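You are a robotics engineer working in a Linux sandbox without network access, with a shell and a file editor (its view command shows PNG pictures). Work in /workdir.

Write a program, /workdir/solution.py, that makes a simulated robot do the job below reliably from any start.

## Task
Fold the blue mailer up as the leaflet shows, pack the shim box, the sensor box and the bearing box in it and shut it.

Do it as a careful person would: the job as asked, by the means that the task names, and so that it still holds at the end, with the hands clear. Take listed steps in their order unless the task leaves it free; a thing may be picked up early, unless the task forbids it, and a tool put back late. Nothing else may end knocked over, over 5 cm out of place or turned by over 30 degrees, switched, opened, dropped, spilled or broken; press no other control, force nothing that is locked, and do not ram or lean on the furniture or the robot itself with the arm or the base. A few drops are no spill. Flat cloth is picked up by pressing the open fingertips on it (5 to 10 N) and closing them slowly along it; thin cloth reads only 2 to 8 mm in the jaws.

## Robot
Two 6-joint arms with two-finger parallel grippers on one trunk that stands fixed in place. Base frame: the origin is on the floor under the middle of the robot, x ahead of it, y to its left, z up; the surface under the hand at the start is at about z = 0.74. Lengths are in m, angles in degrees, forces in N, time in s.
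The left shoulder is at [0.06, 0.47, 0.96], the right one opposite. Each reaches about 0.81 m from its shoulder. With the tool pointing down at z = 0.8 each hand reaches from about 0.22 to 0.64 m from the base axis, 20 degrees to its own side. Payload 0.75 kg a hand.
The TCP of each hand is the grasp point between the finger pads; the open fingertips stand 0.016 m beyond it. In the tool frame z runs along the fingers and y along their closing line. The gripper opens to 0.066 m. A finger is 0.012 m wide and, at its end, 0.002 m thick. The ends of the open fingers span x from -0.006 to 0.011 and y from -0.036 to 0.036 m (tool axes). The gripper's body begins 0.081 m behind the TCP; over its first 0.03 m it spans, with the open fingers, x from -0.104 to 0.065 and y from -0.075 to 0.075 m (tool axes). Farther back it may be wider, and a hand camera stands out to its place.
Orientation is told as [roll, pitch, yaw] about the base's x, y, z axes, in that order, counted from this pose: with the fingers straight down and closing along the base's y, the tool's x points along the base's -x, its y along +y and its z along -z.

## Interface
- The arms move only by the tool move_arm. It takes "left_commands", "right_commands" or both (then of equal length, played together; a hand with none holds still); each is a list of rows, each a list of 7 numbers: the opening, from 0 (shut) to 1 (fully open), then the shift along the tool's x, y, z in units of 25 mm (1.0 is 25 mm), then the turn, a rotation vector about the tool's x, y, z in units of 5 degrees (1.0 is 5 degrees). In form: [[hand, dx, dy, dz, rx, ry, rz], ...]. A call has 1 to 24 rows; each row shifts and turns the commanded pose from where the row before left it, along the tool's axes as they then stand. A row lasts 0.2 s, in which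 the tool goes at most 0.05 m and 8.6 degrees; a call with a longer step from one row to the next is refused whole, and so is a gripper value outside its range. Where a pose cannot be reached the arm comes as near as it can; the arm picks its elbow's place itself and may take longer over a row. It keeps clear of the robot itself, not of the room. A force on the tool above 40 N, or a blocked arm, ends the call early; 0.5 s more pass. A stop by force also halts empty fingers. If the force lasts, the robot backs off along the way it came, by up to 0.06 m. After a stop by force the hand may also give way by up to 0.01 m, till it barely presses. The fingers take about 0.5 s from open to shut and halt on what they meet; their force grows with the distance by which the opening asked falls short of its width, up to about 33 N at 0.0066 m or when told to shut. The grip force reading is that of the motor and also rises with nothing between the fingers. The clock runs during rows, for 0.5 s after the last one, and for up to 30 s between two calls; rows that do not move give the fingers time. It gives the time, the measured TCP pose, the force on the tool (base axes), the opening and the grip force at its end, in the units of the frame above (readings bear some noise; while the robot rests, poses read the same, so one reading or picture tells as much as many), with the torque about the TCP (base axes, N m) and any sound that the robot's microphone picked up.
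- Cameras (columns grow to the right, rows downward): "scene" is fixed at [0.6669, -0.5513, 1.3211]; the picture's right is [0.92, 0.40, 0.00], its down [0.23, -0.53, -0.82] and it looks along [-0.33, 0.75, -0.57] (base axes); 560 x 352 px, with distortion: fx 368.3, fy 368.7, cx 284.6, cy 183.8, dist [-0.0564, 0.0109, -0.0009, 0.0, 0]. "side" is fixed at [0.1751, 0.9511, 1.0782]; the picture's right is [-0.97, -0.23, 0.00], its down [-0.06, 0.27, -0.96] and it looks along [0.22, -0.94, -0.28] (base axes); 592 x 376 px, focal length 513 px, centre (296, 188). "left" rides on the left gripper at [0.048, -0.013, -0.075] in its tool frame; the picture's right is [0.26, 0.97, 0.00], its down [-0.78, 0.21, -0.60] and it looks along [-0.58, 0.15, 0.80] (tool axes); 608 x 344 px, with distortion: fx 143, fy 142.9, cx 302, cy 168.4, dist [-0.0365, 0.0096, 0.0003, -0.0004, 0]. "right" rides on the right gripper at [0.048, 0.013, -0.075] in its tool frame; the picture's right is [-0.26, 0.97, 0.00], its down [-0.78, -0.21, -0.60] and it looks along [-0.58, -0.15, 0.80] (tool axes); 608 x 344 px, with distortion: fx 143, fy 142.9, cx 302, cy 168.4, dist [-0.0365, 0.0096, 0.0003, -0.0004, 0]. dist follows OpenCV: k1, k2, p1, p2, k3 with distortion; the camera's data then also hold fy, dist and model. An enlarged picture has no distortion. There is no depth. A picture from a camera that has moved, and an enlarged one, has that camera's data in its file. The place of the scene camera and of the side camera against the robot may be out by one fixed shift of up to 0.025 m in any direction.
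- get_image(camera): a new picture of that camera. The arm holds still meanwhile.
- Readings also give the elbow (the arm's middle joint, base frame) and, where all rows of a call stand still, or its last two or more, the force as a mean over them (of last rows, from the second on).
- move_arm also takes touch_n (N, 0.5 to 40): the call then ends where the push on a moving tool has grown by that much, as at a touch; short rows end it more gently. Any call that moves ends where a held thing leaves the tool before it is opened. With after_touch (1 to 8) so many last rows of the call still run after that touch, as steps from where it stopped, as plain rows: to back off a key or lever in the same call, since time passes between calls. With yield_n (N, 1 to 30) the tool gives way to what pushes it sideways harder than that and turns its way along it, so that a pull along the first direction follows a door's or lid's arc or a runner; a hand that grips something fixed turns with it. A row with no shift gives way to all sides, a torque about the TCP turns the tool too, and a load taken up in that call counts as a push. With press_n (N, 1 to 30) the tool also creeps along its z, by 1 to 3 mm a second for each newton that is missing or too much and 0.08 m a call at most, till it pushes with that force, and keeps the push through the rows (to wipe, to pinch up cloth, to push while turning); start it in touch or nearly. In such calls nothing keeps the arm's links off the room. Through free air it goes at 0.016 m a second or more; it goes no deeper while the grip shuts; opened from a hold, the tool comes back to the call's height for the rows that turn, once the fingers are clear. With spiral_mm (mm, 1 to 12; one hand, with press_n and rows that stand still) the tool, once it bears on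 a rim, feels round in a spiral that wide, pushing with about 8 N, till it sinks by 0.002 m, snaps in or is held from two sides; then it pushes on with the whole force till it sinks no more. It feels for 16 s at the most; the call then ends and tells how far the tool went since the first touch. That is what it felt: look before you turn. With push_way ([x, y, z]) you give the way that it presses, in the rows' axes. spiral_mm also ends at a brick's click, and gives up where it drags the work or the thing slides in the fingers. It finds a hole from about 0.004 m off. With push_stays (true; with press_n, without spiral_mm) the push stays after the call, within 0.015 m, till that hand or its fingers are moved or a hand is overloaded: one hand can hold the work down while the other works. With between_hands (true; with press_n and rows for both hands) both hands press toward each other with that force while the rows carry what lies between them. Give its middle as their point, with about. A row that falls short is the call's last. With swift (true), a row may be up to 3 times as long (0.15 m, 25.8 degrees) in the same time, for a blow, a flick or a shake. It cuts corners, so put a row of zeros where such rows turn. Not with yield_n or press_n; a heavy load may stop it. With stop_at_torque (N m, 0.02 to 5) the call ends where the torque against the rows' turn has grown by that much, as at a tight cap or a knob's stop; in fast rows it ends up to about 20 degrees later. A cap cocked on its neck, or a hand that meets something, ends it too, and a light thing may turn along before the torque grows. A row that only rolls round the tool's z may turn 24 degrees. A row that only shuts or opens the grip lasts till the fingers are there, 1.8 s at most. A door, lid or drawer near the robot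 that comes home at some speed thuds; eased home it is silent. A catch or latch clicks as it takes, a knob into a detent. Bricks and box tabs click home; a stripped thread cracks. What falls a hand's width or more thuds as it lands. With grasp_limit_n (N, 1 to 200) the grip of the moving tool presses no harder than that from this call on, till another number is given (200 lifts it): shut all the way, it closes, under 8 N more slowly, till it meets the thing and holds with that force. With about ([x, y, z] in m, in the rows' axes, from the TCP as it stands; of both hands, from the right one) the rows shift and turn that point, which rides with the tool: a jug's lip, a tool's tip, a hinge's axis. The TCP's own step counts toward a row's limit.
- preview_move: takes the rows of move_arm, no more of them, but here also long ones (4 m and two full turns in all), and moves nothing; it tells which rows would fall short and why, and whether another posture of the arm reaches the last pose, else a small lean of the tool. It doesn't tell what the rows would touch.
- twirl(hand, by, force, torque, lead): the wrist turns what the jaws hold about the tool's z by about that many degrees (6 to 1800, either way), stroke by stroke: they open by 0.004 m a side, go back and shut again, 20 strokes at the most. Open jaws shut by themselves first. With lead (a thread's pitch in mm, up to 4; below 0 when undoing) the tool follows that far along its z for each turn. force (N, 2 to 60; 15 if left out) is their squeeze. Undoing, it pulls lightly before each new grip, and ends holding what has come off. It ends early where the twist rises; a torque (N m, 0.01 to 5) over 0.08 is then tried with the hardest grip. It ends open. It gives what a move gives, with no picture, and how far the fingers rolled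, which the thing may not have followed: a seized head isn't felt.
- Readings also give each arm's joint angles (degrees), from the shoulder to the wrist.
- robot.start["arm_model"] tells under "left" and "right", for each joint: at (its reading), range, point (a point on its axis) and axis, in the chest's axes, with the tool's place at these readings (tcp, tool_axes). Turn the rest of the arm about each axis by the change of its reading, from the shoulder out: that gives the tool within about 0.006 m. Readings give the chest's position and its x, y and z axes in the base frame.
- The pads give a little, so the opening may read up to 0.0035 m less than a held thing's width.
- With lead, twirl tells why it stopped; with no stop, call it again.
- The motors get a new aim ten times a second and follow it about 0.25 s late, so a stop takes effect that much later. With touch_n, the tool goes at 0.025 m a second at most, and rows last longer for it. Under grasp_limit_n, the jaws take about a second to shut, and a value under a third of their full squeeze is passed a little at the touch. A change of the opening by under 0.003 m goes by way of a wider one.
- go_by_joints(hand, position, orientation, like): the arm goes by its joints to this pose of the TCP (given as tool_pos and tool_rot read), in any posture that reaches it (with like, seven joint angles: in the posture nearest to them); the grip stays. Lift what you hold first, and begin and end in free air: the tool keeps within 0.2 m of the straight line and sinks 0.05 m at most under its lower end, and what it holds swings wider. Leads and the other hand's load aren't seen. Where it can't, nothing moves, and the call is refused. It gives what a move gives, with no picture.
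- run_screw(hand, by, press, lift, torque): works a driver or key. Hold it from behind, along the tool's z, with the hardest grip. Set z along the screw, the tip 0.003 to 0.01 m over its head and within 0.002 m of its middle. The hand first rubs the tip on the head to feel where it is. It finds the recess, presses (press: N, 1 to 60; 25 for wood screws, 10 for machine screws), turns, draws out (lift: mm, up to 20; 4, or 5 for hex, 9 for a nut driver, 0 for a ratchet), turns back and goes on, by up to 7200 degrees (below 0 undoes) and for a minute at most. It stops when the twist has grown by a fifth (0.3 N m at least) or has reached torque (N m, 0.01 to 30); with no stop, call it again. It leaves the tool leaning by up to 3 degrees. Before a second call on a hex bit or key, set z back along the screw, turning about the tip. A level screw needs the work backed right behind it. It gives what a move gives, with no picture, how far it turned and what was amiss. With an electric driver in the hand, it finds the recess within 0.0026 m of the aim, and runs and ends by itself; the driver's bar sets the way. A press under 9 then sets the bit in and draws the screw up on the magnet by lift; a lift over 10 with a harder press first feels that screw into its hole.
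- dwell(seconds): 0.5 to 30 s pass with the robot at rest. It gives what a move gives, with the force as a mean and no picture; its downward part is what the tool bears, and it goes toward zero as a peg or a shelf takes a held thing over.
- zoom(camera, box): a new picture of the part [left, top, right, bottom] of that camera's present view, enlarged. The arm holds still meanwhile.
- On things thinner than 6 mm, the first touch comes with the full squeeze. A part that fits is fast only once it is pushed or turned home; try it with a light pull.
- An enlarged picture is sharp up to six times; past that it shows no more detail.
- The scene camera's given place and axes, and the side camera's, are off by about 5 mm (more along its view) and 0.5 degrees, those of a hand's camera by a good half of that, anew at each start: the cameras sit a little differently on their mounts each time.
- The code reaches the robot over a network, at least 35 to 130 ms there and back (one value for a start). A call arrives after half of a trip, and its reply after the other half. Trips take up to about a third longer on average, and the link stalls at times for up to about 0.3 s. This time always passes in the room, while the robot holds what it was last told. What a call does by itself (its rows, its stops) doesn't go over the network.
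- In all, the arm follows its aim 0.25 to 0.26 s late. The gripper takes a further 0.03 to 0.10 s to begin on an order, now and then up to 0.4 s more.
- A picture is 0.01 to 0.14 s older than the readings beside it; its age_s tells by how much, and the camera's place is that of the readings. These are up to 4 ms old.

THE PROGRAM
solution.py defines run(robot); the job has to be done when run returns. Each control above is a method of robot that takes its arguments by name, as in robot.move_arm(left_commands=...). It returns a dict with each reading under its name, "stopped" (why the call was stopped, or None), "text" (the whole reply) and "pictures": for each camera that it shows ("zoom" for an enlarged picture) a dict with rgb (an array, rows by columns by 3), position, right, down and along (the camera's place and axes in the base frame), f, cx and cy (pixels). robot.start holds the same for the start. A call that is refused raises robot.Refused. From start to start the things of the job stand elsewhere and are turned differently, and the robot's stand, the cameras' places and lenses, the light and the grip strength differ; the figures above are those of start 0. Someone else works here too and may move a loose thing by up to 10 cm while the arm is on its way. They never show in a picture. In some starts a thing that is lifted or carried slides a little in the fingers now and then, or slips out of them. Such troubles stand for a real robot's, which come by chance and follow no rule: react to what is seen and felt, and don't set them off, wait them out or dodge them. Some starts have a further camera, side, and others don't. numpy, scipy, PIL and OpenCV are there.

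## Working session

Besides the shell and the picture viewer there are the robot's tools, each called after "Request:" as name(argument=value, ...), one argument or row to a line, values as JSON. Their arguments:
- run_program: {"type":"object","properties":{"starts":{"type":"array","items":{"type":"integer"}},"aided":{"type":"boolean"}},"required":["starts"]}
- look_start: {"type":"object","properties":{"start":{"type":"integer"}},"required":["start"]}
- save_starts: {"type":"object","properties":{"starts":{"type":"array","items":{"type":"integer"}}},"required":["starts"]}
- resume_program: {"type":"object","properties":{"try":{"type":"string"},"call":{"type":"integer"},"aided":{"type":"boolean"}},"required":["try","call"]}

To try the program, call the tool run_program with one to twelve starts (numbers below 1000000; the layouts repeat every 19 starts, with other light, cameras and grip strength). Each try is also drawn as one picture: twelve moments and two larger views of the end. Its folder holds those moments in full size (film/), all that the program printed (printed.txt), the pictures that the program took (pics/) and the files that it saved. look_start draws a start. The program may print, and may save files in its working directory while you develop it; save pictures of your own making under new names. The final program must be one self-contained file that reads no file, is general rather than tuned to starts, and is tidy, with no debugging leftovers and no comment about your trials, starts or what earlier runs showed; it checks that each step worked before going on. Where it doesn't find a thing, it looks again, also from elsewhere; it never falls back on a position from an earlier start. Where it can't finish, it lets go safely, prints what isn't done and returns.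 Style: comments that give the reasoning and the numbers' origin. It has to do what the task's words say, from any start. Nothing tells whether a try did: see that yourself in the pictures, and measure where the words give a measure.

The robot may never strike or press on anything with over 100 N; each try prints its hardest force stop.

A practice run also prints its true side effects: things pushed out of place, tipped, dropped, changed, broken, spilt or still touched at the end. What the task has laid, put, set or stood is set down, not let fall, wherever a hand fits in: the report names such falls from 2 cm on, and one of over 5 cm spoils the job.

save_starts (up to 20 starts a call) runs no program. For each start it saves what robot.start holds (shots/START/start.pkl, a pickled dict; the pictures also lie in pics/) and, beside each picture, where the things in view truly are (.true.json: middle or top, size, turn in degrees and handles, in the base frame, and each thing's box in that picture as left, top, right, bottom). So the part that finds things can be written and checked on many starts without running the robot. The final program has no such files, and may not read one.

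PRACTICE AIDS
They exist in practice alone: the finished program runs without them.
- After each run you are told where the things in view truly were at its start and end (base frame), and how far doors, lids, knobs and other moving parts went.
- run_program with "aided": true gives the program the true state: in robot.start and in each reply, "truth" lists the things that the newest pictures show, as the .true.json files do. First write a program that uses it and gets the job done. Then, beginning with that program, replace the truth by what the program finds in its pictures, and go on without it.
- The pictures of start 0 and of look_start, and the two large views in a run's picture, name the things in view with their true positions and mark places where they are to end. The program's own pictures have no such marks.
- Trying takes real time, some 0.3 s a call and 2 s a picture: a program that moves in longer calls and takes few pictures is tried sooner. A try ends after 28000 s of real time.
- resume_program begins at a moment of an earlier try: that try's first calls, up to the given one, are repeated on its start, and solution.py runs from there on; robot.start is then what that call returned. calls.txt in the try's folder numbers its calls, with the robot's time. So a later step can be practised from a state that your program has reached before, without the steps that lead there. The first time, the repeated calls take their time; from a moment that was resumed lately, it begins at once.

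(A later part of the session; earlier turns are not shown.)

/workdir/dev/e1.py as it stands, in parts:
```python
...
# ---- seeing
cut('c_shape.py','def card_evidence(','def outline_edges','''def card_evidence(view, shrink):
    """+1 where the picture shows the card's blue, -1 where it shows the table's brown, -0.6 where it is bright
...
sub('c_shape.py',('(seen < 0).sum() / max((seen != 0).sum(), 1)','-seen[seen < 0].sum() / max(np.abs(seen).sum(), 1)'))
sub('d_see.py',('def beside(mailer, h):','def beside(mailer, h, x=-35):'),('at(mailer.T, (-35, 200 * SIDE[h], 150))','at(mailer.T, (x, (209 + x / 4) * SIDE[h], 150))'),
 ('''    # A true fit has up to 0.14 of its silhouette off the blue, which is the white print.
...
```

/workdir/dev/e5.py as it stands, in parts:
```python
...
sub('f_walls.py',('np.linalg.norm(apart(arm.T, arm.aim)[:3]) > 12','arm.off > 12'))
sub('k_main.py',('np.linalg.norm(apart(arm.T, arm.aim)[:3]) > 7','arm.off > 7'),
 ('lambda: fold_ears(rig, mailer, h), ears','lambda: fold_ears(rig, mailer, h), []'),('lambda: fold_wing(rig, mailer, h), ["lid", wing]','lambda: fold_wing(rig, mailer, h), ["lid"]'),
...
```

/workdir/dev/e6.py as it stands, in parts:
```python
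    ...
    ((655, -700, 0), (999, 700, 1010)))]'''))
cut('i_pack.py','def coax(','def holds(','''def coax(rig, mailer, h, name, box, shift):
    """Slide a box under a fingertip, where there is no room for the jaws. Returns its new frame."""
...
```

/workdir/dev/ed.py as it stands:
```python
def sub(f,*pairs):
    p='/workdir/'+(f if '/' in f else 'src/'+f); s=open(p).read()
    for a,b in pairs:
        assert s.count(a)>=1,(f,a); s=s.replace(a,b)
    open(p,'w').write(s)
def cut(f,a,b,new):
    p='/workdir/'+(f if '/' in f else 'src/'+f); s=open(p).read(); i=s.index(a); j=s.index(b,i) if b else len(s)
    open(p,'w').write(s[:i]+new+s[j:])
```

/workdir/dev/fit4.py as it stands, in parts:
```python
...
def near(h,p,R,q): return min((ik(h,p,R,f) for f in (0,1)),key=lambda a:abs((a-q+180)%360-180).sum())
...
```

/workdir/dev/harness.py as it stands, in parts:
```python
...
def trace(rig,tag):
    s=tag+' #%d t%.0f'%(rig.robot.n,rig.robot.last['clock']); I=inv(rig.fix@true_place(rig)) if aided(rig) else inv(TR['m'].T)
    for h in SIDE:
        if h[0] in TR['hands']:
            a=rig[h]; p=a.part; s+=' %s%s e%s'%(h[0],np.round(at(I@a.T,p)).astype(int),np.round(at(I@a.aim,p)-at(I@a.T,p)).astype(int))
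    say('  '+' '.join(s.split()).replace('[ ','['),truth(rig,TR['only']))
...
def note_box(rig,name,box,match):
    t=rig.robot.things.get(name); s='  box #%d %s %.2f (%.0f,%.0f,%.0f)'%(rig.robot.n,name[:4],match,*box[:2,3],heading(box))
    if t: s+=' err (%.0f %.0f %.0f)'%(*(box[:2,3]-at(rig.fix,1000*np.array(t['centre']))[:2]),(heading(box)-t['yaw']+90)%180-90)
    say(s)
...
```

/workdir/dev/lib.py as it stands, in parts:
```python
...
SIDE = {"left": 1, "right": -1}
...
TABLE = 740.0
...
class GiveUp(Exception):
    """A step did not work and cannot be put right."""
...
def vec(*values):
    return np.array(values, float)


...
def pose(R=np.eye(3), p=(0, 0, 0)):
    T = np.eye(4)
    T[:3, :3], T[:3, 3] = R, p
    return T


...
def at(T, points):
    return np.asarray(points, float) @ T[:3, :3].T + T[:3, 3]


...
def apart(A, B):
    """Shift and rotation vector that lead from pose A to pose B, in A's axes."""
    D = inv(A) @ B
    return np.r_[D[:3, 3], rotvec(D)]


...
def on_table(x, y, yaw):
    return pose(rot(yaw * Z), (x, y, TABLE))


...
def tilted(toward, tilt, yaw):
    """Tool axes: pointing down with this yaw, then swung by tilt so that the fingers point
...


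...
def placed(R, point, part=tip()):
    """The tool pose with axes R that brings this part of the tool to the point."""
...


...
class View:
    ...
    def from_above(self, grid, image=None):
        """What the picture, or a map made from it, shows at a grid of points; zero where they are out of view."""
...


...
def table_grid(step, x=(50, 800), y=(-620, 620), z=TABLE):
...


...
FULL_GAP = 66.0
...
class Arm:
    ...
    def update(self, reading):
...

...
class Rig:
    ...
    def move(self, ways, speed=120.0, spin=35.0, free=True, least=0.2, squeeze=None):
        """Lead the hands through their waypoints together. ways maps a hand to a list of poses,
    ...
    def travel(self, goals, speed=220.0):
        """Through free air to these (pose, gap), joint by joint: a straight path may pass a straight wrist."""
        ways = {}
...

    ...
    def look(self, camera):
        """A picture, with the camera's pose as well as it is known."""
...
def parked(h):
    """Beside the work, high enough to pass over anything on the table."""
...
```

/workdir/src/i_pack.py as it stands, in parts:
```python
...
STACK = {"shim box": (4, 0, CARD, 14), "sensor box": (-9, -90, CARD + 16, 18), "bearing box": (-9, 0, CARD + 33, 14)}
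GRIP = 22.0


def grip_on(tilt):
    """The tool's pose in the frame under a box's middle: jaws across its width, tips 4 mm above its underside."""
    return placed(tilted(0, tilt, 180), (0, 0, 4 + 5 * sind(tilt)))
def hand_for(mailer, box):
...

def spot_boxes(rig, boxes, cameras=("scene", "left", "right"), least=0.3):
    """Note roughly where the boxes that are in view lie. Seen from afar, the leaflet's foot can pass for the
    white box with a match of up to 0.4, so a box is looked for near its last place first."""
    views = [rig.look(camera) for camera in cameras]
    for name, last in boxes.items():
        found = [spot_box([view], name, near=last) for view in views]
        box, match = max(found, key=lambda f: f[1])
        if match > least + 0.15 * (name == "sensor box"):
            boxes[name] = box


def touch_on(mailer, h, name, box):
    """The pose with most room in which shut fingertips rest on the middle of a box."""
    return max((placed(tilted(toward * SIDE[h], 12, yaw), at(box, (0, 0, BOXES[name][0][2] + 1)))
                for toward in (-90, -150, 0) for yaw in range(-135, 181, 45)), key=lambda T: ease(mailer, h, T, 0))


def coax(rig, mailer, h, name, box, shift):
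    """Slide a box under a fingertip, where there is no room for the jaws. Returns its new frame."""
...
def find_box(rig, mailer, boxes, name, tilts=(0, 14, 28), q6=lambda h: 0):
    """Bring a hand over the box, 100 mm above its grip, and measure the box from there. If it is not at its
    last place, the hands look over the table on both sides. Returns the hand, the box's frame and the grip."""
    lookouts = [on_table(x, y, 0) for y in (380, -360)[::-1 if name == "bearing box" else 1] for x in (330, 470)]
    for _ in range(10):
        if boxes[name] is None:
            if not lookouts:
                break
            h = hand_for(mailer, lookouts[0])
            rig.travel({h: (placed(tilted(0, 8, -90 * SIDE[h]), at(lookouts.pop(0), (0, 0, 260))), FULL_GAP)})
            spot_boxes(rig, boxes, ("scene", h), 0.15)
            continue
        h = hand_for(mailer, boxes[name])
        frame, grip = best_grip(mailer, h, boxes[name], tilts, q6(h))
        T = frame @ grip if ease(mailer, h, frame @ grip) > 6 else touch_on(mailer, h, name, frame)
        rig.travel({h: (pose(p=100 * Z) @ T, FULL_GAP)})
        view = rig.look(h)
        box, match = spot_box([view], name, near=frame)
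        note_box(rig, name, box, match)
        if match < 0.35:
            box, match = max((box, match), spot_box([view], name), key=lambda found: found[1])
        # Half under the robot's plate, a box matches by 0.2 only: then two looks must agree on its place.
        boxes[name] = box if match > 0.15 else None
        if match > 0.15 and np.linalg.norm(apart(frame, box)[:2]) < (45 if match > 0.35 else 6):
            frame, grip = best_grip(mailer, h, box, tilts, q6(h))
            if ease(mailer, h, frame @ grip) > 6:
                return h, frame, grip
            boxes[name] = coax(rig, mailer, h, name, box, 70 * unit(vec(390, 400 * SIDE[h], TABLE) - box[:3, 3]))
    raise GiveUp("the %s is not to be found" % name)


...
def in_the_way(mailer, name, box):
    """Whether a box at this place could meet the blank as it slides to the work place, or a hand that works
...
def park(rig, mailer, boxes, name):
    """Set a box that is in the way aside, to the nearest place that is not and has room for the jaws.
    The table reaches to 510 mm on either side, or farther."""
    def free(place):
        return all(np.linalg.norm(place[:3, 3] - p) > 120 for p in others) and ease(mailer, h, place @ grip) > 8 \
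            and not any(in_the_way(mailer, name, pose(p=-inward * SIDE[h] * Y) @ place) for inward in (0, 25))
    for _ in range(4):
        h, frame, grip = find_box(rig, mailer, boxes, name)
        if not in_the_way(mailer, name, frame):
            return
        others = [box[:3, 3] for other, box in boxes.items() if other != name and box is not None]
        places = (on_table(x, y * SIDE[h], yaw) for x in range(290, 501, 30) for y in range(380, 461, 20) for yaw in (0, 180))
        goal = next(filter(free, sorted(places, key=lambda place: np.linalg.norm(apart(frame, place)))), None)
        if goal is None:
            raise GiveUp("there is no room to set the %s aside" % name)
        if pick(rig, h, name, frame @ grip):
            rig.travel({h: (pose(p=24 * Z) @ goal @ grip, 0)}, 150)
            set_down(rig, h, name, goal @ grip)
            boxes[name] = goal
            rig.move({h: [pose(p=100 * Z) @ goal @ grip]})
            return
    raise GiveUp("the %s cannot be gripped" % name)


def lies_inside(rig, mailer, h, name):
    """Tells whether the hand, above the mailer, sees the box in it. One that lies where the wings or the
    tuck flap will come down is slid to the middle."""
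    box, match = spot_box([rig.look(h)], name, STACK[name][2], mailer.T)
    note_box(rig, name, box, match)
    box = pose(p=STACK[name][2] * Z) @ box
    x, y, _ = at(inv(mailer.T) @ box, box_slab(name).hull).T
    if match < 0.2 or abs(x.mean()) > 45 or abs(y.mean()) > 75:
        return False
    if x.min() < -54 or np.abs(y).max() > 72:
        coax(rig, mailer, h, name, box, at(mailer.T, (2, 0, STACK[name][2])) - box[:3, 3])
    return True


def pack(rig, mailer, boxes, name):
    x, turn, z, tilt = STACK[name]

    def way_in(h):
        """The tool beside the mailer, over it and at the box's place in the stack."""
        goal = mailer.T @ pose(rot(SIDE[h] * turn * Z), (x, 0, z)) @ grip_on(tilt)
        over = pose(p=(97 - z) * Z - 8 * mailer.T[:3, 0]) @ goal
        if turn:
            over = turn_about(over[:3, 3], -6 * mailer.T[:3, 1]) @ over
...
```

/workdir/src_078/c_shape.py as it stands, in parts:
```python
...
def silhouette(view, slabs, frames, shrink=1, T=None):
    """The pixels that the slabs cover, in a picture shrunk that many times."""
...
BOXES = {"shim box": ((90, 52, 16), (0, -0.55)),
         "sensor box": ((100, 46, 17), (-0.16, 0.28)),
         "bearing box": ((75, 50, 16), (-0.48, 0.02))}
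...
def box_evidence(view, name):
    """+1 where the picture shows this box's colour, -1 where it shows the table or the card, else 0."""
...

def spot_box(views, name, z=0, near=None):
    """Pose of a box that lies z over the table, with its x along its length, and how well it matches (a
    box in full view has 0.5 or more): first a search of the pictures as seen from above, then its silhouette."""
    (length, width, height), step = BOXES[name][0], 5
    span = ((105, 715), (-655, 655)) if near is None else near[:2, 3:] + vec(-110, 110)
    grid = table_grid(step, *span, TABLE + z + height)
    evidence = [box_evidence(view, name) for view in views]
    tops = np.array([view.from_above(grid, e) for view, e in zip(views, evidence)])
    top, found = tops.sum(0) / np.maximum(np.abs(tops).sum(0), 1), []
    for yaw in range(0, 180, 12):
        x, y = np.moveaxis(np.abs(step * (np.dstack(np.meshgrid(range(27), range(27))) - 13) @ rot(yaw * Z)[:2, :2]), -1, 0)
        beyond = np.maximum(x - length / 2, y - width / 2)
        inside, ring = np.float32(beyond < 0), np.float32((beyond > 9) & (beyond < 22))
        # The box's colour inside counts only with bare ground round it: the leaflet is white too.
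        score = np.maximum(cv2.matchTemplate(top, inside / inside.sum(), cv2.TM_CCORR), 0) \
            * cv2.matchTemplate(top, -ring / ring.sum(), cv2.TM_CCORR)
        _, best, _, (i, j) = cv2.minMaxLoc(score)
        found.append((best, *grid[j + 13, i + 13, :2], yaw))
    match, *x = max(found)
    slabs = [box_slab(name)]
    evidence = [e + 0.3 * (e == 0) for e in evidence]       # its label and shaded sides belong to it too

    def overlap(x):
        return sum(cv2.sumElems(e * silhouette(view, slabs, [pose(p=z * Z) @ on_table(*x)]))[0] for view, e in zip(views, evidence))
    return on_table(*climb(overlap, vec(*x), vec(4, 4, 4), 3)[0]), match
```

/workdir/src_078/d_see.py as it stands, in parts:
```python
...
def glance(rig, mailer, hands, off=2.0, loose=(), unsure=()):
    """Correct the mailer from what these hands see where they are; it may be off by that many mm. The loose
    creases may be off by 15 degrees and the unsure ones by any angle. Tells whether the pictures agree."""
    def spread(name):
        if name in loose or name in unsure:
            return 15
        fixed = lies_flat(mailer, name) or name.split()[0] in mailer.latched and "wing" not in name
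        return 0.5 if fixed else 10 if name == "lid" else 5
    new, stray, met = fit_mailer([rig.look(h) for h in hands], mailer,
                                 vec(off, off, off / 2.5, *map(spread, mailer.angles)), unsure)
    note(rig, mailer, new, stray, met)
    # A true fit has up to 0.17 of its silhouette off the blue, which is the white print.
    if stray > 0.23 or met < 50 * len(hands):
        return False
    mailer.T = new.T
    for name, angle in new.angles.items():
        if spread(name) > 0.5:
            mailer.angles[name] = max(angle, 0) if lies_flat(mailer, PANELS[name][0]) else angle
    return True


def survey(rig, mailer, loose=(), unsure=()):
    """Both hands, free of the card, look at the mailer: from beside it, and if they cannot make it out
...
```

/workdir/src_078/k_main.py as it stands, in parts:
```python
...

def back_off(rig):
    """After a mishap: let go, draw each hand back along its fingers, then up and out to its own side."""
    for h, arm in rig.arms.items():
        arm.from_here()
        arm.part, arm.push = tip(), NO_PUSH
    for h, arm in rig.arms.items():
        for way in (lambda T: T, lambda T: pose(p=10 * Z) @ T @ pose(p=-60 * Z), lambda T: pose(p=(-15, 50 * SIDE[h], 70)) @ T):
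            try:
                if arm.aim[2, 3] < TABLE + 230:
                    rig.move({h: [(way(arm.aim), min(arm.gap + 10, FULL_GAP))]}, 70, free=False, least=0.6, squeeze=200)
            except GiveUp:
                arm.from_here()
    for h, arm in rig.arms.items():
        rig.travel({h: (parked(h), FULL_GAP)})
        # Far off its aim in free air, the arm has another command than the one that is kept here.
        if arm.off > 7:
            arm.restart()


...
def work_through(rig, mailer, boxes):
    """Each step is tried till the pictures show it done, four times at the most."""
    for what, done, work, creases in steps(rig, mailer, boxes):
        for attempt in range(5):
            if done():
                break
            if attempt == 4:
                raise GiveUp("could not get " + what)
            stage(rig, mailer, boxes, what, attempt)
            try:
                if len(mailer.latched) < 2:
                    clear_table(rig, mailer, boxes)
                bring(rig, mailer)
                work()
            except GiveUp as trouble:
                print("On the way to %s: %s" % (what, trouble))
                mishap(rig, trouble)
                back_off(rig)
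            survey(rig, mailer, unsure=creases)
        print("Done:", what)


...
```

```bash
cd /workdir; cp -r src src_079; cd dev; cat ed.py; cat > e7.py <<'E'
from ed import *
sub('d_see.py',
('''    # A true fit has up to 0.17 of its silhouette off the blue, which is the white print.
    if stray > 0.23 or met < 50 * len(hands):''',
'''    # The white print puts up to 0.17 of a true fit's silhouette off the blue. With the boxes inside it is up
    # to 0.3, but then 400 or more edge points are met.
    if stray > 0.2 + met / 2500 or met < 50 * len(hands):'''))
sub('k_main.py',
('''                work()
            except''','''                work()
                survey(rig, mailer, unsure=creases)
            except'''),
('''                back_off(rig)
            survey(rig, mailer, unsure=creases)''','''                back_off(rig)
                survey(rig, mailer, unsure=creases)'''))
sub('c_shape.py',
('''def spot_box(views, name, z=0, near=None):
    """Pose of a box that lies z over the table, with its x along its length, and how well it matches (a
    box in full view has 0.5 or more): first a search of the pictures as seen from above, then its silhouette."""
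    (length, width, height), step = BOXES[name][0], 5
    span = ((105, 715), (-655, 655)) if near is None else near[:2, 3:] + vec(-110, 110)
    grid = table_grid(step, *span, TABLE + z + height)
    evidence = [box_evidence(view, name) for view in views]
    tops = np.array([view.from_above(grid, e) for view, e in zip(views, evidence)])
    top, found = tops.sum(0) / np.maximum(np.abs(tops).sum(0), 1), []
''','''def spot_box(view, name, near=None):
    """Pose of a box on the table within the arms' reach, with its x along its length, and how well it matches
    (a box in full view has 0.5 or more): first a search of the picture as seen from above, then its silhouette."""
    (length, width, height), step = BOXES[name][0], 5
    span = ((105, 685), (-630, 630)) if near is None else near[:2, 3:] + vec(-110, 110)
    grid, evidence = table_grid(step, *span, TABLE + height), box_evidence(view, name)
    top, found = view.from_above(grid, evidence), []
'''),
('''    evidence = [e + 0.3 * (e == 0) for e in evidence]       # its label and shaded sides belong to it too

    def overlap(x):
        return sum(cv2.sumElems(e * silhouette(view, slabs, [pose(p=z * Z) @ on_table(*x)]))[0] for view, e in zip(views, evidence))
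''','''    evidence[evidence == 0] = 0.3       # its label and shaded sides belong to it too

    def overlap(x):
        return cv2.sumElems(evidence * silhouette(view, slabs, [on_table(*x)]))[0]
'''))
cut('i_pack.py','def spot_boxes','def touch_on','''def spot_boxes(rig, boxes, cameras=("scene", "left", "right"), demand=1.2):
    """Note roughly where the boxes that are in view lie; demand is the match it takes, as a share of LEAST_MATCH."""
    views = [rig.look(camera) for camera in cameras]
    for name in boxes:
        box, match = max((spot_box(view, name) for view in views), key=lambda found: found[1])
        if match > demand * LEAST_MATCH[name]:
            boxes[name] = box


''')
sub('i_pack.py',
('GRIP = 22.0\n','''GRIP = 22.0
# The green bench matches the green box by up to 0.16; the leaflet's foot and grey parts of the room match
# the white one by up to 0.36.
LEAST_MATCH = {"shim box": 0.25, "sensor box": 0.4, "bearing box": 0.25}
'''),
('''    lookouts = [on_table(x, y, 0) for y in (380, -360)[::-1 if name == "bearing box" else 1] for x in (330, 470)]
    for _ in range(10):
        if boxes[name] is None:
            if not lookouts:
                break
            h = hand_for(mailer, lookouts[0])
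            rig.travel({h: (placed(tilted(0, 8, -90 * SIDE[h]), at(lookouts.pop(0), (0, 0, 260))), FULL_GAP)})
            spot_boxes(rig, boxes, ("scene", h), 0.15)
            continue
''','''    lookouts = [(h, x, demand) for demand in (1, 0.55) for h in sorted(SIDE, reverse=name == "bearing box") for x in (330, 470)]
    for _ in range(14):
        if boxes[name] is None:
            if not lookouts:
                break
            h, x, demand = lookouts.pop(0)
            rig.travel({h: (placed(tilted(0, 8, -90 * SIDE[h]), (x, 370 * SIDE[h], TABLE + 260)), FULL_GAP)})
            sought = {name: None}
            spot_boxes(rig, sought, ("scene", h), demand)
            boxes.update(sought)
            continue
'''),
('''        box, match = spot_box([view], name, near=frame)
        note_box(rig, name, box, match)
        if match < 0.35:
            box, match = max((box, match), spot_box([view], name), key=lambda found: found[1])
        # Half under the robot's plate, a box matches by 0.2 only: then two looks must agree on its place.
        boxes[name] = box if match > 0.15 else None
        if match > 0.15 and np.linalg.norm(apart(frame, box)[:2]) < (45 if match > 0.35 else 6):
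''','''        box, match = spot_box(view, name, near=frame)
        note_box(rig, name, box, match)
        # Half under the robot's plate, a box matches by 0.2 only: then two looks must agree on its place.
        if match < (0.15 if box[0, 3] < 270 else LEAST_MATCH[name]):
            box, match = spot_box(view, name)
            boxes[name] = box if match > LEAST_MATCH[name] else None
            continue
        boxes[name] = box
        if np.linalg.norm(apart(frame, box)[:2]) < (45 if match > 0.4 else 6):
'''),
('''        if not in_the_way(mailer, name, frame):
            return
''','''        if not in_the_way(mailer, name, frame):
            break
'''),
('''            rig.move({h: [pose(p=100 * Z) @ goal @ grip]})
            return
    raise GiveUp("the %s cannot be gripped" % name)
''','''            rig.move({h: [pose(p=100 * Z) @ goal @ grip]})
            break
    else:
        raise GiveUp("the %s cannot be gripped" % name)
    rig.travel({h: (parked(h), FULL_GAP)})
'''))
cut('i_pack.py','    box, match = spot_box([rig.look(h)], name, STACK','def pack','''    view, z = rig.look(h), STACK[name][2]
    grid = table_grid(2, (-60, 60), (-90, 90), z + BOXES[name][0][2])
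    seen = view.from_above(at(mailer.T, grid), box_evidence(view, name)) > 0.5
    x, y, _ = grid[cv2.morphologyEx(np.uint8(seen), cv2.MORPH_OPEN, np.ones((3, 3))) > 0].T
    # A box's top shows 1400 square mm of its colour or more; the label on the box under it, up to 400.
    trace(rig, "inside %d %s" % (4 * len(x), len(x) and (x.min(), x.max(), y.min(), y.max())))
    if 4 * len(x) < 800:
        return False
    if x.min() < -54 or np.abs(y).max() > 72:
        box = mailer.T @ pose(p=(x.mean(), y.mean(), z))
        coax(rig, mailer, h, name, box, at(mailer.T, (2, 0, z)) - box[:3, 3])
    return True


''')
E
python3 e7.py; grep -n "spot_box(" ../src/*.py; grep -h "box #" ../runs/07[89]_*/out.txt | awk '$4>0.0{print $3,$4,$5}' | sort -k1,1 -k2,2n | awk '{if($1!=p){n=0;p=$1}; print}' | awk '$2>0.5 {c[$1]++; if(c[$1]<4) print}'; cat full.py
```

```text
def sub(f,*pairs):
    p='/workdir/'+(f if '/' in f else 'src/'+f); s=open(p).read()
    for a,b in pairs:
        assert s.count(a)>=1,(f,a); s=s.replace(a,b)
    open(p,'w').write(s)
def cut(f,a,b,new):
    p='/workdir/'+(f if '/' in f else 'src/'+f); s=open(p).read(); i=s.index(a); j=s.index(b,i) if b else len(s)
    open(p,'w').write(s[:i]+new+s[j:])
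../src/c_shape.py:165:def spot_box(view, name, near=None):
../src/i_pack.py:34:        box, match = max((spot_box(view, name) for view in views), key=lambda found: found[1])
../src/i_pack.py:75:        box, match = spot_box(view, name, near=frame)
../src/i_pack.py:79:            box, match = spot_box(view, name)
bear 0.63 (380,-284,26)
bear 0.70 (318,-378,0)
bear 0.70 (440,-400,74)
sens 0.51 (405,-0,92)
sens 0.51 (405,3,94)
sens 0.81 (354,474,90)
shim 0.53 (442,442,0)
shim 0.55 (484,126,170)
shim 0.61 (290,382,0)
def experiment(rig,m=None,boxes=None):
    if m is None: do_job(rig)
    else: work_through(rig,revive(m),boxes)
    say('DONE')
```

```bash
cd /workdir; cat src/a_geom.py src/b_camera.py src/c_blank.py
```

```text
import re

import cv2
import numpy as np
from scipy.ndimage import map_coordinates
from scipy.optimize import least_squares

# All lengths are in mm and all angles in degrees; the robot's metres are converted on the way in.
SIDE = {"left": 1, "right": -1}
OTHER = {"left": "right", "right": "left"}
TABLE = 740.0
X, Y, Z = np.eye(3)


class GiveUp(Exception):
    """A step did not work and cannot be put right."""


# ---------------------------------------------------------------- geometry

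def vec(*values):
    return np.array(values, float)


def unit(v):
    return np.asarray(v, float) / np.linalg.norm(v)


def sind(a):
    return np.sin(np.radians(a))


def cosd(a):
    return np.cos(np.radians(a))


def wrap(a):
    return (a + 180) % 360 - 180


def rot(w):
    """Rotation matrix of a rotation vector."""
    return cv2.Rodrigues(np.radians(np.asarray(w, float)))[0]


def rotvec(R):
    return np.degrees(cv2.Rodrigues(np.ascontiguousarray(R[:3, :3]))[0].ravel())


def pose(R=np.eye(3), p=(0, 0, 0)):
    T = np.eye(4)
    T[:3, :3], T[:3, 3] = R, p
    return T


def inv(T):
    return pose(T[:3, :3].T, -T[:3, :3].T @ T[:3, 3])


def at(T, points):
    return np.asarray(points, float) @ T[:3, :3].T + T[:3, 3]


def nudge(x):
    """Small pose from a shift and a rotation vector."""
    return pose(rot(x[3:6]), x[:3])


def apart(A, B):
    """Shift and rotation vector that lead from pose A to pose B, in A's axes."""
    D = inv(A) @ B
    return np.r_[D[:3, 3], rotvec(D)]


def turn_about(point, w):
    R = rot(w)
    return pose(R, point - R @ point)


def blend(A, B, t):
    return pose(A[:3, :3] @ rot(t * apart(A, B)[3:]), A[:3, 3] + t * (B[:3, 3] - A[:3, 3]))


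def on_table(x, y, yaw):
    return pose(rot(yaw * Z), (x, y, TABLE))


def heading(T):
    return np.degrees(np.arctan2(T[1, 0], T[0, 0]))


# ---------------------------------------------------------------- arm kinematics

DOWN = np.diag([-1.0, 1, -1])           # the tool's axes at roll = pitch = yaw = 0
# From robot.start["arm_model"] with all joints turned back to zero: the arm then stands
# straight up, with a 59.5 mm crank at the elbow.
CRANK, UPPER, FORE, HAND = 59.5, 300.0, 300.0, 199.7
LIMITS = np.array([[-175, 175], [-104, 70], [2, 178], [-175, 175], [-105, 126], [-175, 175]])


def shoulder(h):
    return vec(60, 470 * SIDE[h], 960)


def links(h, q):
    """Elbow, wrist and tool pose at the six joint angles q."""
    s = -SIDE[h]
    R = rot(s * q[0] * Z) @ rot(q[1] * Y)
    elbow = shoulder(h) + R @ (CRANK, 0, UPPER)
    R = R @ rot(q[2] * Y)
    wrist = elbow + FORE * R[:, 2]
    R = R @ rot(s * q[3] * Z) @ rot(q[4] * Y) @ rot(s * q[5] * Z)
    return elbow, wrist, pose(R, wrist + HAND * R[:, 2])


def forward(h, q):
    return links(h, q)[2]


def inverse(h, T):
    """Joint angles for a tool pose, elbow up and wrist bent down; at full stretch if it is too far."""
    s, R = -SIDE[h], T[:3, :3]
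    w = T[:3, 3] - HAND * R[:, 2] - shoulder(h)
    upper, crank = np.hypot(CRANK, UPPER), np.arctan2(CRANK, UPPER)
    bend = np.arccos(np.clip((w @ w - upper ** 2 - FORE ** 2) / (2 * upper * FORE), -1, 1))
    rise = np.arctan2(FORE * np.sin(bend), upper + FORE * np.cos(bend))
    q1, q2, q3 = np.degrees([np.arctan2(w[1], w[0]),
                             np.arctan2(np.hypot(w[0], w[1]), w[2]) - rise - crank, bend + crank])
    M = (rot(q1 * Z) @ rot((q2 + q3) * Y)).T @ R
    q4, q5, q6 = np.degrees([np.arctan2(M[1, 2], M[0, 2]), np.arccos(np.clip(M[2, 2], -1, 1)),
                             np.arctan2(M[2, 1], -M[2, 0])])
    return vec(s * q1, q2, q3, s * q4, q5, s * q6)


def slack(h, T):
    """Degrees to the nearest joint limit, to a straight elbow or to a straight wrist."""
    q = inverse(h, T)
    return min((q - LIMITS[:, 0]).min(), (LIMITS[:, 1] - q).min(), q[2] - 15, q[4] - 8)


def tilted(toward, tilt, yaw):
    """Tool axes: pointing down with this yaw, then swung by tilt so that the fingers point
    toward that compass direction."""
    return rot(tilt * vec(sind(toward), -cosd(toward), 0)) @ rot(yaw * Z) @ DOWN


def tip(finger=0, gap=0.0):
    """Middle of a fingertip's edge in the tool frame: finger is +1 or -1 along y, 0 for shut jaws."""
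    return vec(3.3, finger * gap / 2, 16)


def placed(R, point, part=tip()):
    """The tool pose with axes R that brings this part of the tool to the point."""
    return pose(R, np.asarray(point, float) - R @ part)


# ---------------------------------------------------------------- cameras

def mount(h):
    """The hand camera's nominal pose in the tool frame (mean of the camera data against the tool pose)."""
    along = unit((-0.577, 0.1528 * SIDE[h], 0.8024))
    right = unit(np.cross(along, Z))
    right *= np.sign(right[1])
    return pose(np.array([right, np.cross(along, right), along]).T, (48, -12.7 * SIDE[h], -74.5))


class View:
    """A picture with its lens and the camera's pose T (x right, y down, z along the view)."""

    def __init__(self, picture):
        self.rgb = np.asarray(picture["rgb"])
        self.f = vec(picture["f"], picture.get("fy", picture["f"]))
        self.centre = vec(picture["cx"], picture["cy"])
        self.dist = np.asarray(picture.get("dist", np.zeros(5)), float)
        axes = np.array([picture["right"], picture["down"], picture["along"]], float).T
        self.T = pose(rot(rotvec(axes)), 1000 * np.asarray(picture["position"], float))
        self.size = vec(*self.rgb.shape[1::-1])

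    def project(self, points, T=None):
        d = at(inv(self.T if T is None else T), points)
        x, y = [d[..., k] / np.maximum(d[..., 2], 1) for k in (0, 1)]
        k1, k2, p1, p2, k3 = self.dist
        r = np.minimum(x * x + y * y, 9)
        bent = np.stack([x * k + 2 * p1 * x * y + p2 * (r + 2 * x * x),
                         y * k + p1 * (r + 2 * y * y) + 2 * p2 * x * y], -1)
        return self.centre + self.f * bent

    def within(self, px, margin=3):
        return ((px > margin) & (px < self.size - 1 - margin)).all(-1)

    def sample(self, px):
        """Red, green and blue at these pixels."""
        return [map_coordinates(self.rgb[..., c], [px[..., 1], px[..., 0]], np.float32, order=1, mode="nearest")
                for c in range(3)]

    def across(self, points, tangents, outward, T=None):
        """Pixels of points on edges, with the edges' outward normals in the picture."""
        px = self.project(points, T)
        d = self.project(points + 0.1 * tangents, T) - px
        n = np.c_[-d[:, 1], d[:, 0]] / (np.linalg.norm(d, axis=1)[:, None] + 1e-12)
        out = self.project(points + 0.1 * outward, T) - px
        return px, n * np.sign((out * n).sum(1))[:, None]

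    def from_above(self, grid, image=None):
        """What the picture, or a map made from it, shows at a grid of points; zero where they are out of view."""
        px = self.project(grid).astype(np.float32)
        px[at(inv(self.T), grid)[..., 2] < 20] = -9
        return cv2.remap(self.rgb if image is None else image, px[..., 0], px[..., 1], cv2.INTER_LINEAR).astype(np.float32)


def steepest(level, allowed, steps, reach, least):
    """Offset of the strongest rise along each profile, to a fraction of a pixel, and whether there is one."""
    rise = np.zeros_like(level)
    rise[:, 2:-2] = level[:, 4:] - level[:, :-4]
    score = np.where(allowed, rise, 0) * np.exp(-0.8 * (steps / reach) ** 2)
    rows = np.arange(len(level))[:, None]
    best = np.clip(score.argmax(1), 4, len(steps) - 5)[:, None]
    near = best + np.arange(-3, 4)
    weight = np.maximum(rise[rows, near] - 0.4 * rise[rows, best], 0)
    return (weight * steps[near]).sum(1) / (weight.sum(1) + 1e-9), score[rows, best][:, 0] > least


def refine(errors, x, spread, scale, rounds=4):
    """Robust Gauss-Newton fit of x (prior: zero, give or take spread); returns x and its information."""
    for _ in range(rounds):
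        r = errors(x)
        J = np.array([(errors(x + 1e-3 * e) - r) / 1e-3 for e in np.eye(len(x))]).T
        weight = (1 + (r / scale) ** 2) ** -1.5 / (2 * scale) ** 2
        info = J.T @ (J * weight[:, None]) + np.diag(spread ** -2.0)
        x = x - np.linalg.solve(info, J.T @ (weight * r) + x / spread ** 2)
    return x, info


# Corners of the +y fingertip when shut, triangulated from hand pictures at several openings:
# the two ends of the chisel edge, the outer corner, and points up the outer and the far inner edge.
FINGER = np.array([[8, 0.1, 16], [-1.4, 0, 15.7], [8.1, 2.4, 16], [15.7, 17.1, -20], [-14.1, 3.5, -20]])


def finger_edges(gap):
    rows = [np.array([FINGER[a] + t * (FINGER[b] - FINGER[a]) + Y * gap / 2, unit(FINGER[b] - FINGER[a]), out])
            * (1, side, 1)
            for side in (1, -1)
            for a, b, count, out in ((0, 1, 4, (0, -1, 1)), (2, 3, 10, (1, 1, 1)), (1, 4, 10, (-1, -1, 1)))
            for t in (np.arange(count) + 0.7) / (count + 0.4)]
    return np.array(rows).transpose(1, 0, 2)


def find_mount(h, views, gap):
    """The camera's true pose in the tool frame, from the outline of the open black fingers."""
    points, tangents, outward = finger_edges(gap)
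    x = np.zeros(6)
    for reach in (10, 6, 3, 2):
        found = []
        for view in views:
            px, n = view.across(points, tangents, outward, mount(h) @ nudge(x))
            steps = np.arange(-reach - 3, reach + 3.1, 0.5)
            level = np.max(view.sample(px[:, None] + steps[:, None] * n[:, None]), axis=0)
            allowed = np.zeros(level.shape, bool)
            allowed[:, 6:-6] = (level[:, :-12] < 0.6 * level[:, 12:]) & (level[:, 12:] > 80)
            offset, ok = steepest(level, allowed, steps, 2 * reach, 15)
            found.append((points[ok], (px + offset[:, None] * n)[ok], n[ok]))
        P, seen, n = map(np.concatenate, zip(*found))
        x, _ = refine(lambda x: ((views[0].project(P, mount(h) @ nudge(x)) - seen) * n).sum(1),
                      x, vec(3, 3, 5, 0.2, 0.2, 0.2), max(0.4, reach / 4))
    return mount(h) @ nudge(x)


# ---------------------------------------------------------------- the flat blank

# The mailer's frame: origin on the table under the middle of its floor, x toward the lid, y to the
# left. Its left half's outline was measured in a rectified, enlarged picture.
CARD = 3.0
HALF_OUTLINE = [
    (-129.5, 10.5), (-129.5, 90), (-127, 90), (-125.5, 117), (-111.5, 142.5), (-64.5, 142.5), (-60, 138),
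    (-58, 138), (-58, 167), (-53.7, 167), (-51, 245), (51, 245), (53.7, 167), (58, 167), (58, 138), (60, 138),
    (64.5, 142.5), (111.5, 142.5), (125.5, 117), (127, 90), (129.5, 90), (129.5, 82.5), (131.5, 82.5),
    (132.7, 90), (137.6, 104), (148.8, 120), (163, 134), (178.5, 146.2), (210.5, 146.2), (232, 82.5),
    (239.3, 82.5), (239.3, 77.7), (283.5, 77.7), (292, 76), (299, 71.3), (303.8, 64), (305.5, 55.7)]
OUTLINE = np.array(HALF_OUTLINE + [(x, -y) for x, y in HALF_OUTLINE[::-1]])


def both_halves(points):
    return points + [(x, -y) for x, y in points[::-1]]


def make_panels():
    """Each panel's parent, a point on its crease, the axis about which it folds up and its outline."""
    panels = {
        "floor": (None, None, None, both_halves([(-56.5, 93.2), (56.5, 93.2)])),
        "front wall": ("floor", (-56.5, 0), Y, both_halves([(-129.5, 90), (-56.5, 90)])),
        "back wall": ("floor", (56.5, 0), -Y, both_halves([(56.5, 90), (129.5, 90)])),
        "lid": ("back wall", (129.5, 0), -Y, both_halves([(129.5, 82.5), (239.3, 82.5)])),
        "tuck flap": ("lid", (239.3, 0), -Y, both_halves(
            [(239.3, 77.7), (283.5, 77.7), (292, 76), (299, 71.3), (303.8, 64), (305.5, 55.7)]))}
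    ear = [(60, 90), (60, 138), (64.5, 142.5), (111.5, 142.5), (125.5, 117), (127, 90)]
    wing = [(131.5, 82.5), (132.7, 90), (137.6, 104), (148.8, 120), (163, 134), (178.5, 146.2), (210.5, 146.2),
            (232, 82.5)]
    for h, s in SIDE.items():
        for name, parent, crease, points in (
                ("front ear", "front wall", 90, [(-x, y) for x, y in ear[::-1]]),
                ("back ear", "back wall", 90, ear),
                ("lid wing", "lid", 82.2, wing),
                ("outer wall", "floor", 93.2, [(-58, 93.2), (-58, 166.2), (58, 166.2), (58, 93.2)]),
                ("wall top", h + " outer wall", 166.2, [(-53.7, 166.2), (-53.7, 173.1), (53.7, 173.1), (53.7, 166.2)]),
                ("inner wall", h + " wall top", 173.1, [(-53.7, 173.1), (-51, 245), (51, 245), (53.7, 173.1)])):
            panels[h + " " + name] = (parent, (0, s * crease), s * X, [(x, s * y) for x, y in points][::s])
    return panels


PANELS = make_panels()


class Mailer:
    """Where the mailer lies and how far each crease stands folded."""

    def __init__(self, T):
        self.T = T
        self.angles = dict.fromkeys(list(PANELS)[1:], 0.0)
        self.latched = set()            # the sides whose tabs have clicked

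    def frame(self, name, bent={}):
        """Takes a point of the flat blank to where this panel has it, with these creases bent anew."""
        parent, crease, axis, _ = PANELS[name]
        if parent is None:
            return self.T
        return self.frame(parent, bent) @ turn_about(vec(*crease, CARD / 2), bent.get(name, self.angles[name]) * axis)

    def frames(self):
        """The frames of all panels, in the order of PANELS."""
        done = {}
        for name, (parent, crease, axis, _) in PANELS.items():
            done[name] = done[parent] @ turn_about(vec(*crease, CARD / 2), self.angles[name] * axis) if parent else self.T
        return list(done.values())

    def tool(self, h, toward, tilt, yaw, roll=0):
        """Tool axes against the mailer, given for the left hand and mirrored for the right."""
        s = SIDE[h]
        return self.T[:3, :3] @ tilted(s * toward, tilt, s * yaw) @ rot(s * roll * Z)


def outline_samples():
    """Points every 4 mm on the outline's longer edges (not on the tabs), with outward normals."""
    rows = []
    for a, b in zip(OUTLINE, OUTLINE[1:]):
        length, t = np.linalg.norm(b - a), unit(b - a)
        for s in np.arange(3, length - 2.9, 4):
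            x, y = a + s * t
            if not (abs(y) > 244 and 17 < abs(x) < 43):
                rows.append([(x, y, 0), (-t[1], t[0], 0)])
    return np.array(rows).transpose(1, 0, 2)


RIM, RIM_OUT = outline_samples()


def blueness(r, b):
    """About +0.3 on the card and -0.3 on the table top, in any of the lights."""
    return (b - r) / (b + r + 20)


def table_grid(step, x=(50, 800), y=(-620, 620), z=TABLE):
    xs, ys = np.meshgrid(np.arange(*x, step), np.arange(*y, step))
    return np.dstack([xs, ys, np.full(xs.shape, z)])


def spot_blank(view, near=None):
    """Rough pose of the flat blank and the share of it that agrees: the outline's best match in the
    picture seen from above. Blue counts for a pose inside the outline and against it outside, table
    colour the other way round, and whatever hides the table (the dark arms) not at all."""
    step, half = 4, 85
    if near is None:
        grid, yaws = table_grid(step, (-250, 950), (-750, 750)), np.arange(-180, 180, 3.0)
    else:
        grid = table_grid(step, near[0, 3] + vec(-400, 400), near[1, 3] + vec(-400, 400))
        yaws = heading(near) + np.arange(-10, 11, 2.0)
    top = view.from_above(grid)
    blue = blueness(top[..., 0], top[..., 2])
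    evidence = np.float32(blue > 0.15) - np.float32(blue < -0.15)
    best = (None, -np.inf)
    for yaw in yaws:
        inside = np.zeros((2 * half + 1,) * 2, np.uint8)
        cv2.fillPoly(inside, [np.int32(np.round(OUTLINE @ rot(yaw * Z)[:2, :2].T / step) + half)], 1)
        template = np.float32(2.0 * inside - cv2.dilate(inside, np.ones((11, 11), np.uint8)))
        _, score, _, (i, j) = cv2.minMaxLoc(cv2.matchTemplate(evidence, template, cv2.TM_CCORR))
        if score / np.abs(template).sum() > best[1]:
            best = (on_table(*grid[j + half, i + half, :2], yaw), score / np.abs(template).sum())
    return best


def fit_blank(view, T, reaches=(16, 12, 8, 5, 3, 3), spread=(20, 3.5)):
    """The camera's pose in the flat blank's frame, starting from T, with its information matrix."""
    x = np.zeros(6)
    for reach in reaches:
        now = T @ nudge(x)
        # Where the cut edge faces the camera, its foot borders on the table; elsewhere its top does.
        points = RIM + np.outer(((now[:3, 3] - RIM) * RIM_OUT).sum(1) < 0, CARD * Z)
        px, n = view.across(points, np.cross(RIM_OUT, Z), RIM_OUT, now)
        steps = np.arange(-reach - 4, reach + 4.1, 0.5)
        r, _, b = view.sample(px[:, None] + steps[:, None] * n[:, None])
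        blue, allowed = blueness(r, b), np.zeros(r.shape, bool)
        allowed[:, 8:-8] = (blue[:, :-16] > 0.1) & (blue[:, 15:-1] < -0.08) & (blue[:, 12:-4] < -0.05) \
            & (r[:, 12:-4] > 60)
        offset, ok = steepest(r, allowed, steps, reach, 15)
        ok &= view.within(px)
        if ok.sum() < 30:
            return None
        P, seen, n = points[ok], (px + offset[:, None] * n)[ok], n[ok]

        def errors(x):
            return ((view.project(P, T @ nudge(x)) - seen) * n).sum(1)
        x, info = refine(errors, x, np.repeat(np.float64(spread), 3), max(0.5, reach / 4))
    return (T @ nudge(x), info) if np.median(np.abs(errors(x))) < 0.4 else None
```

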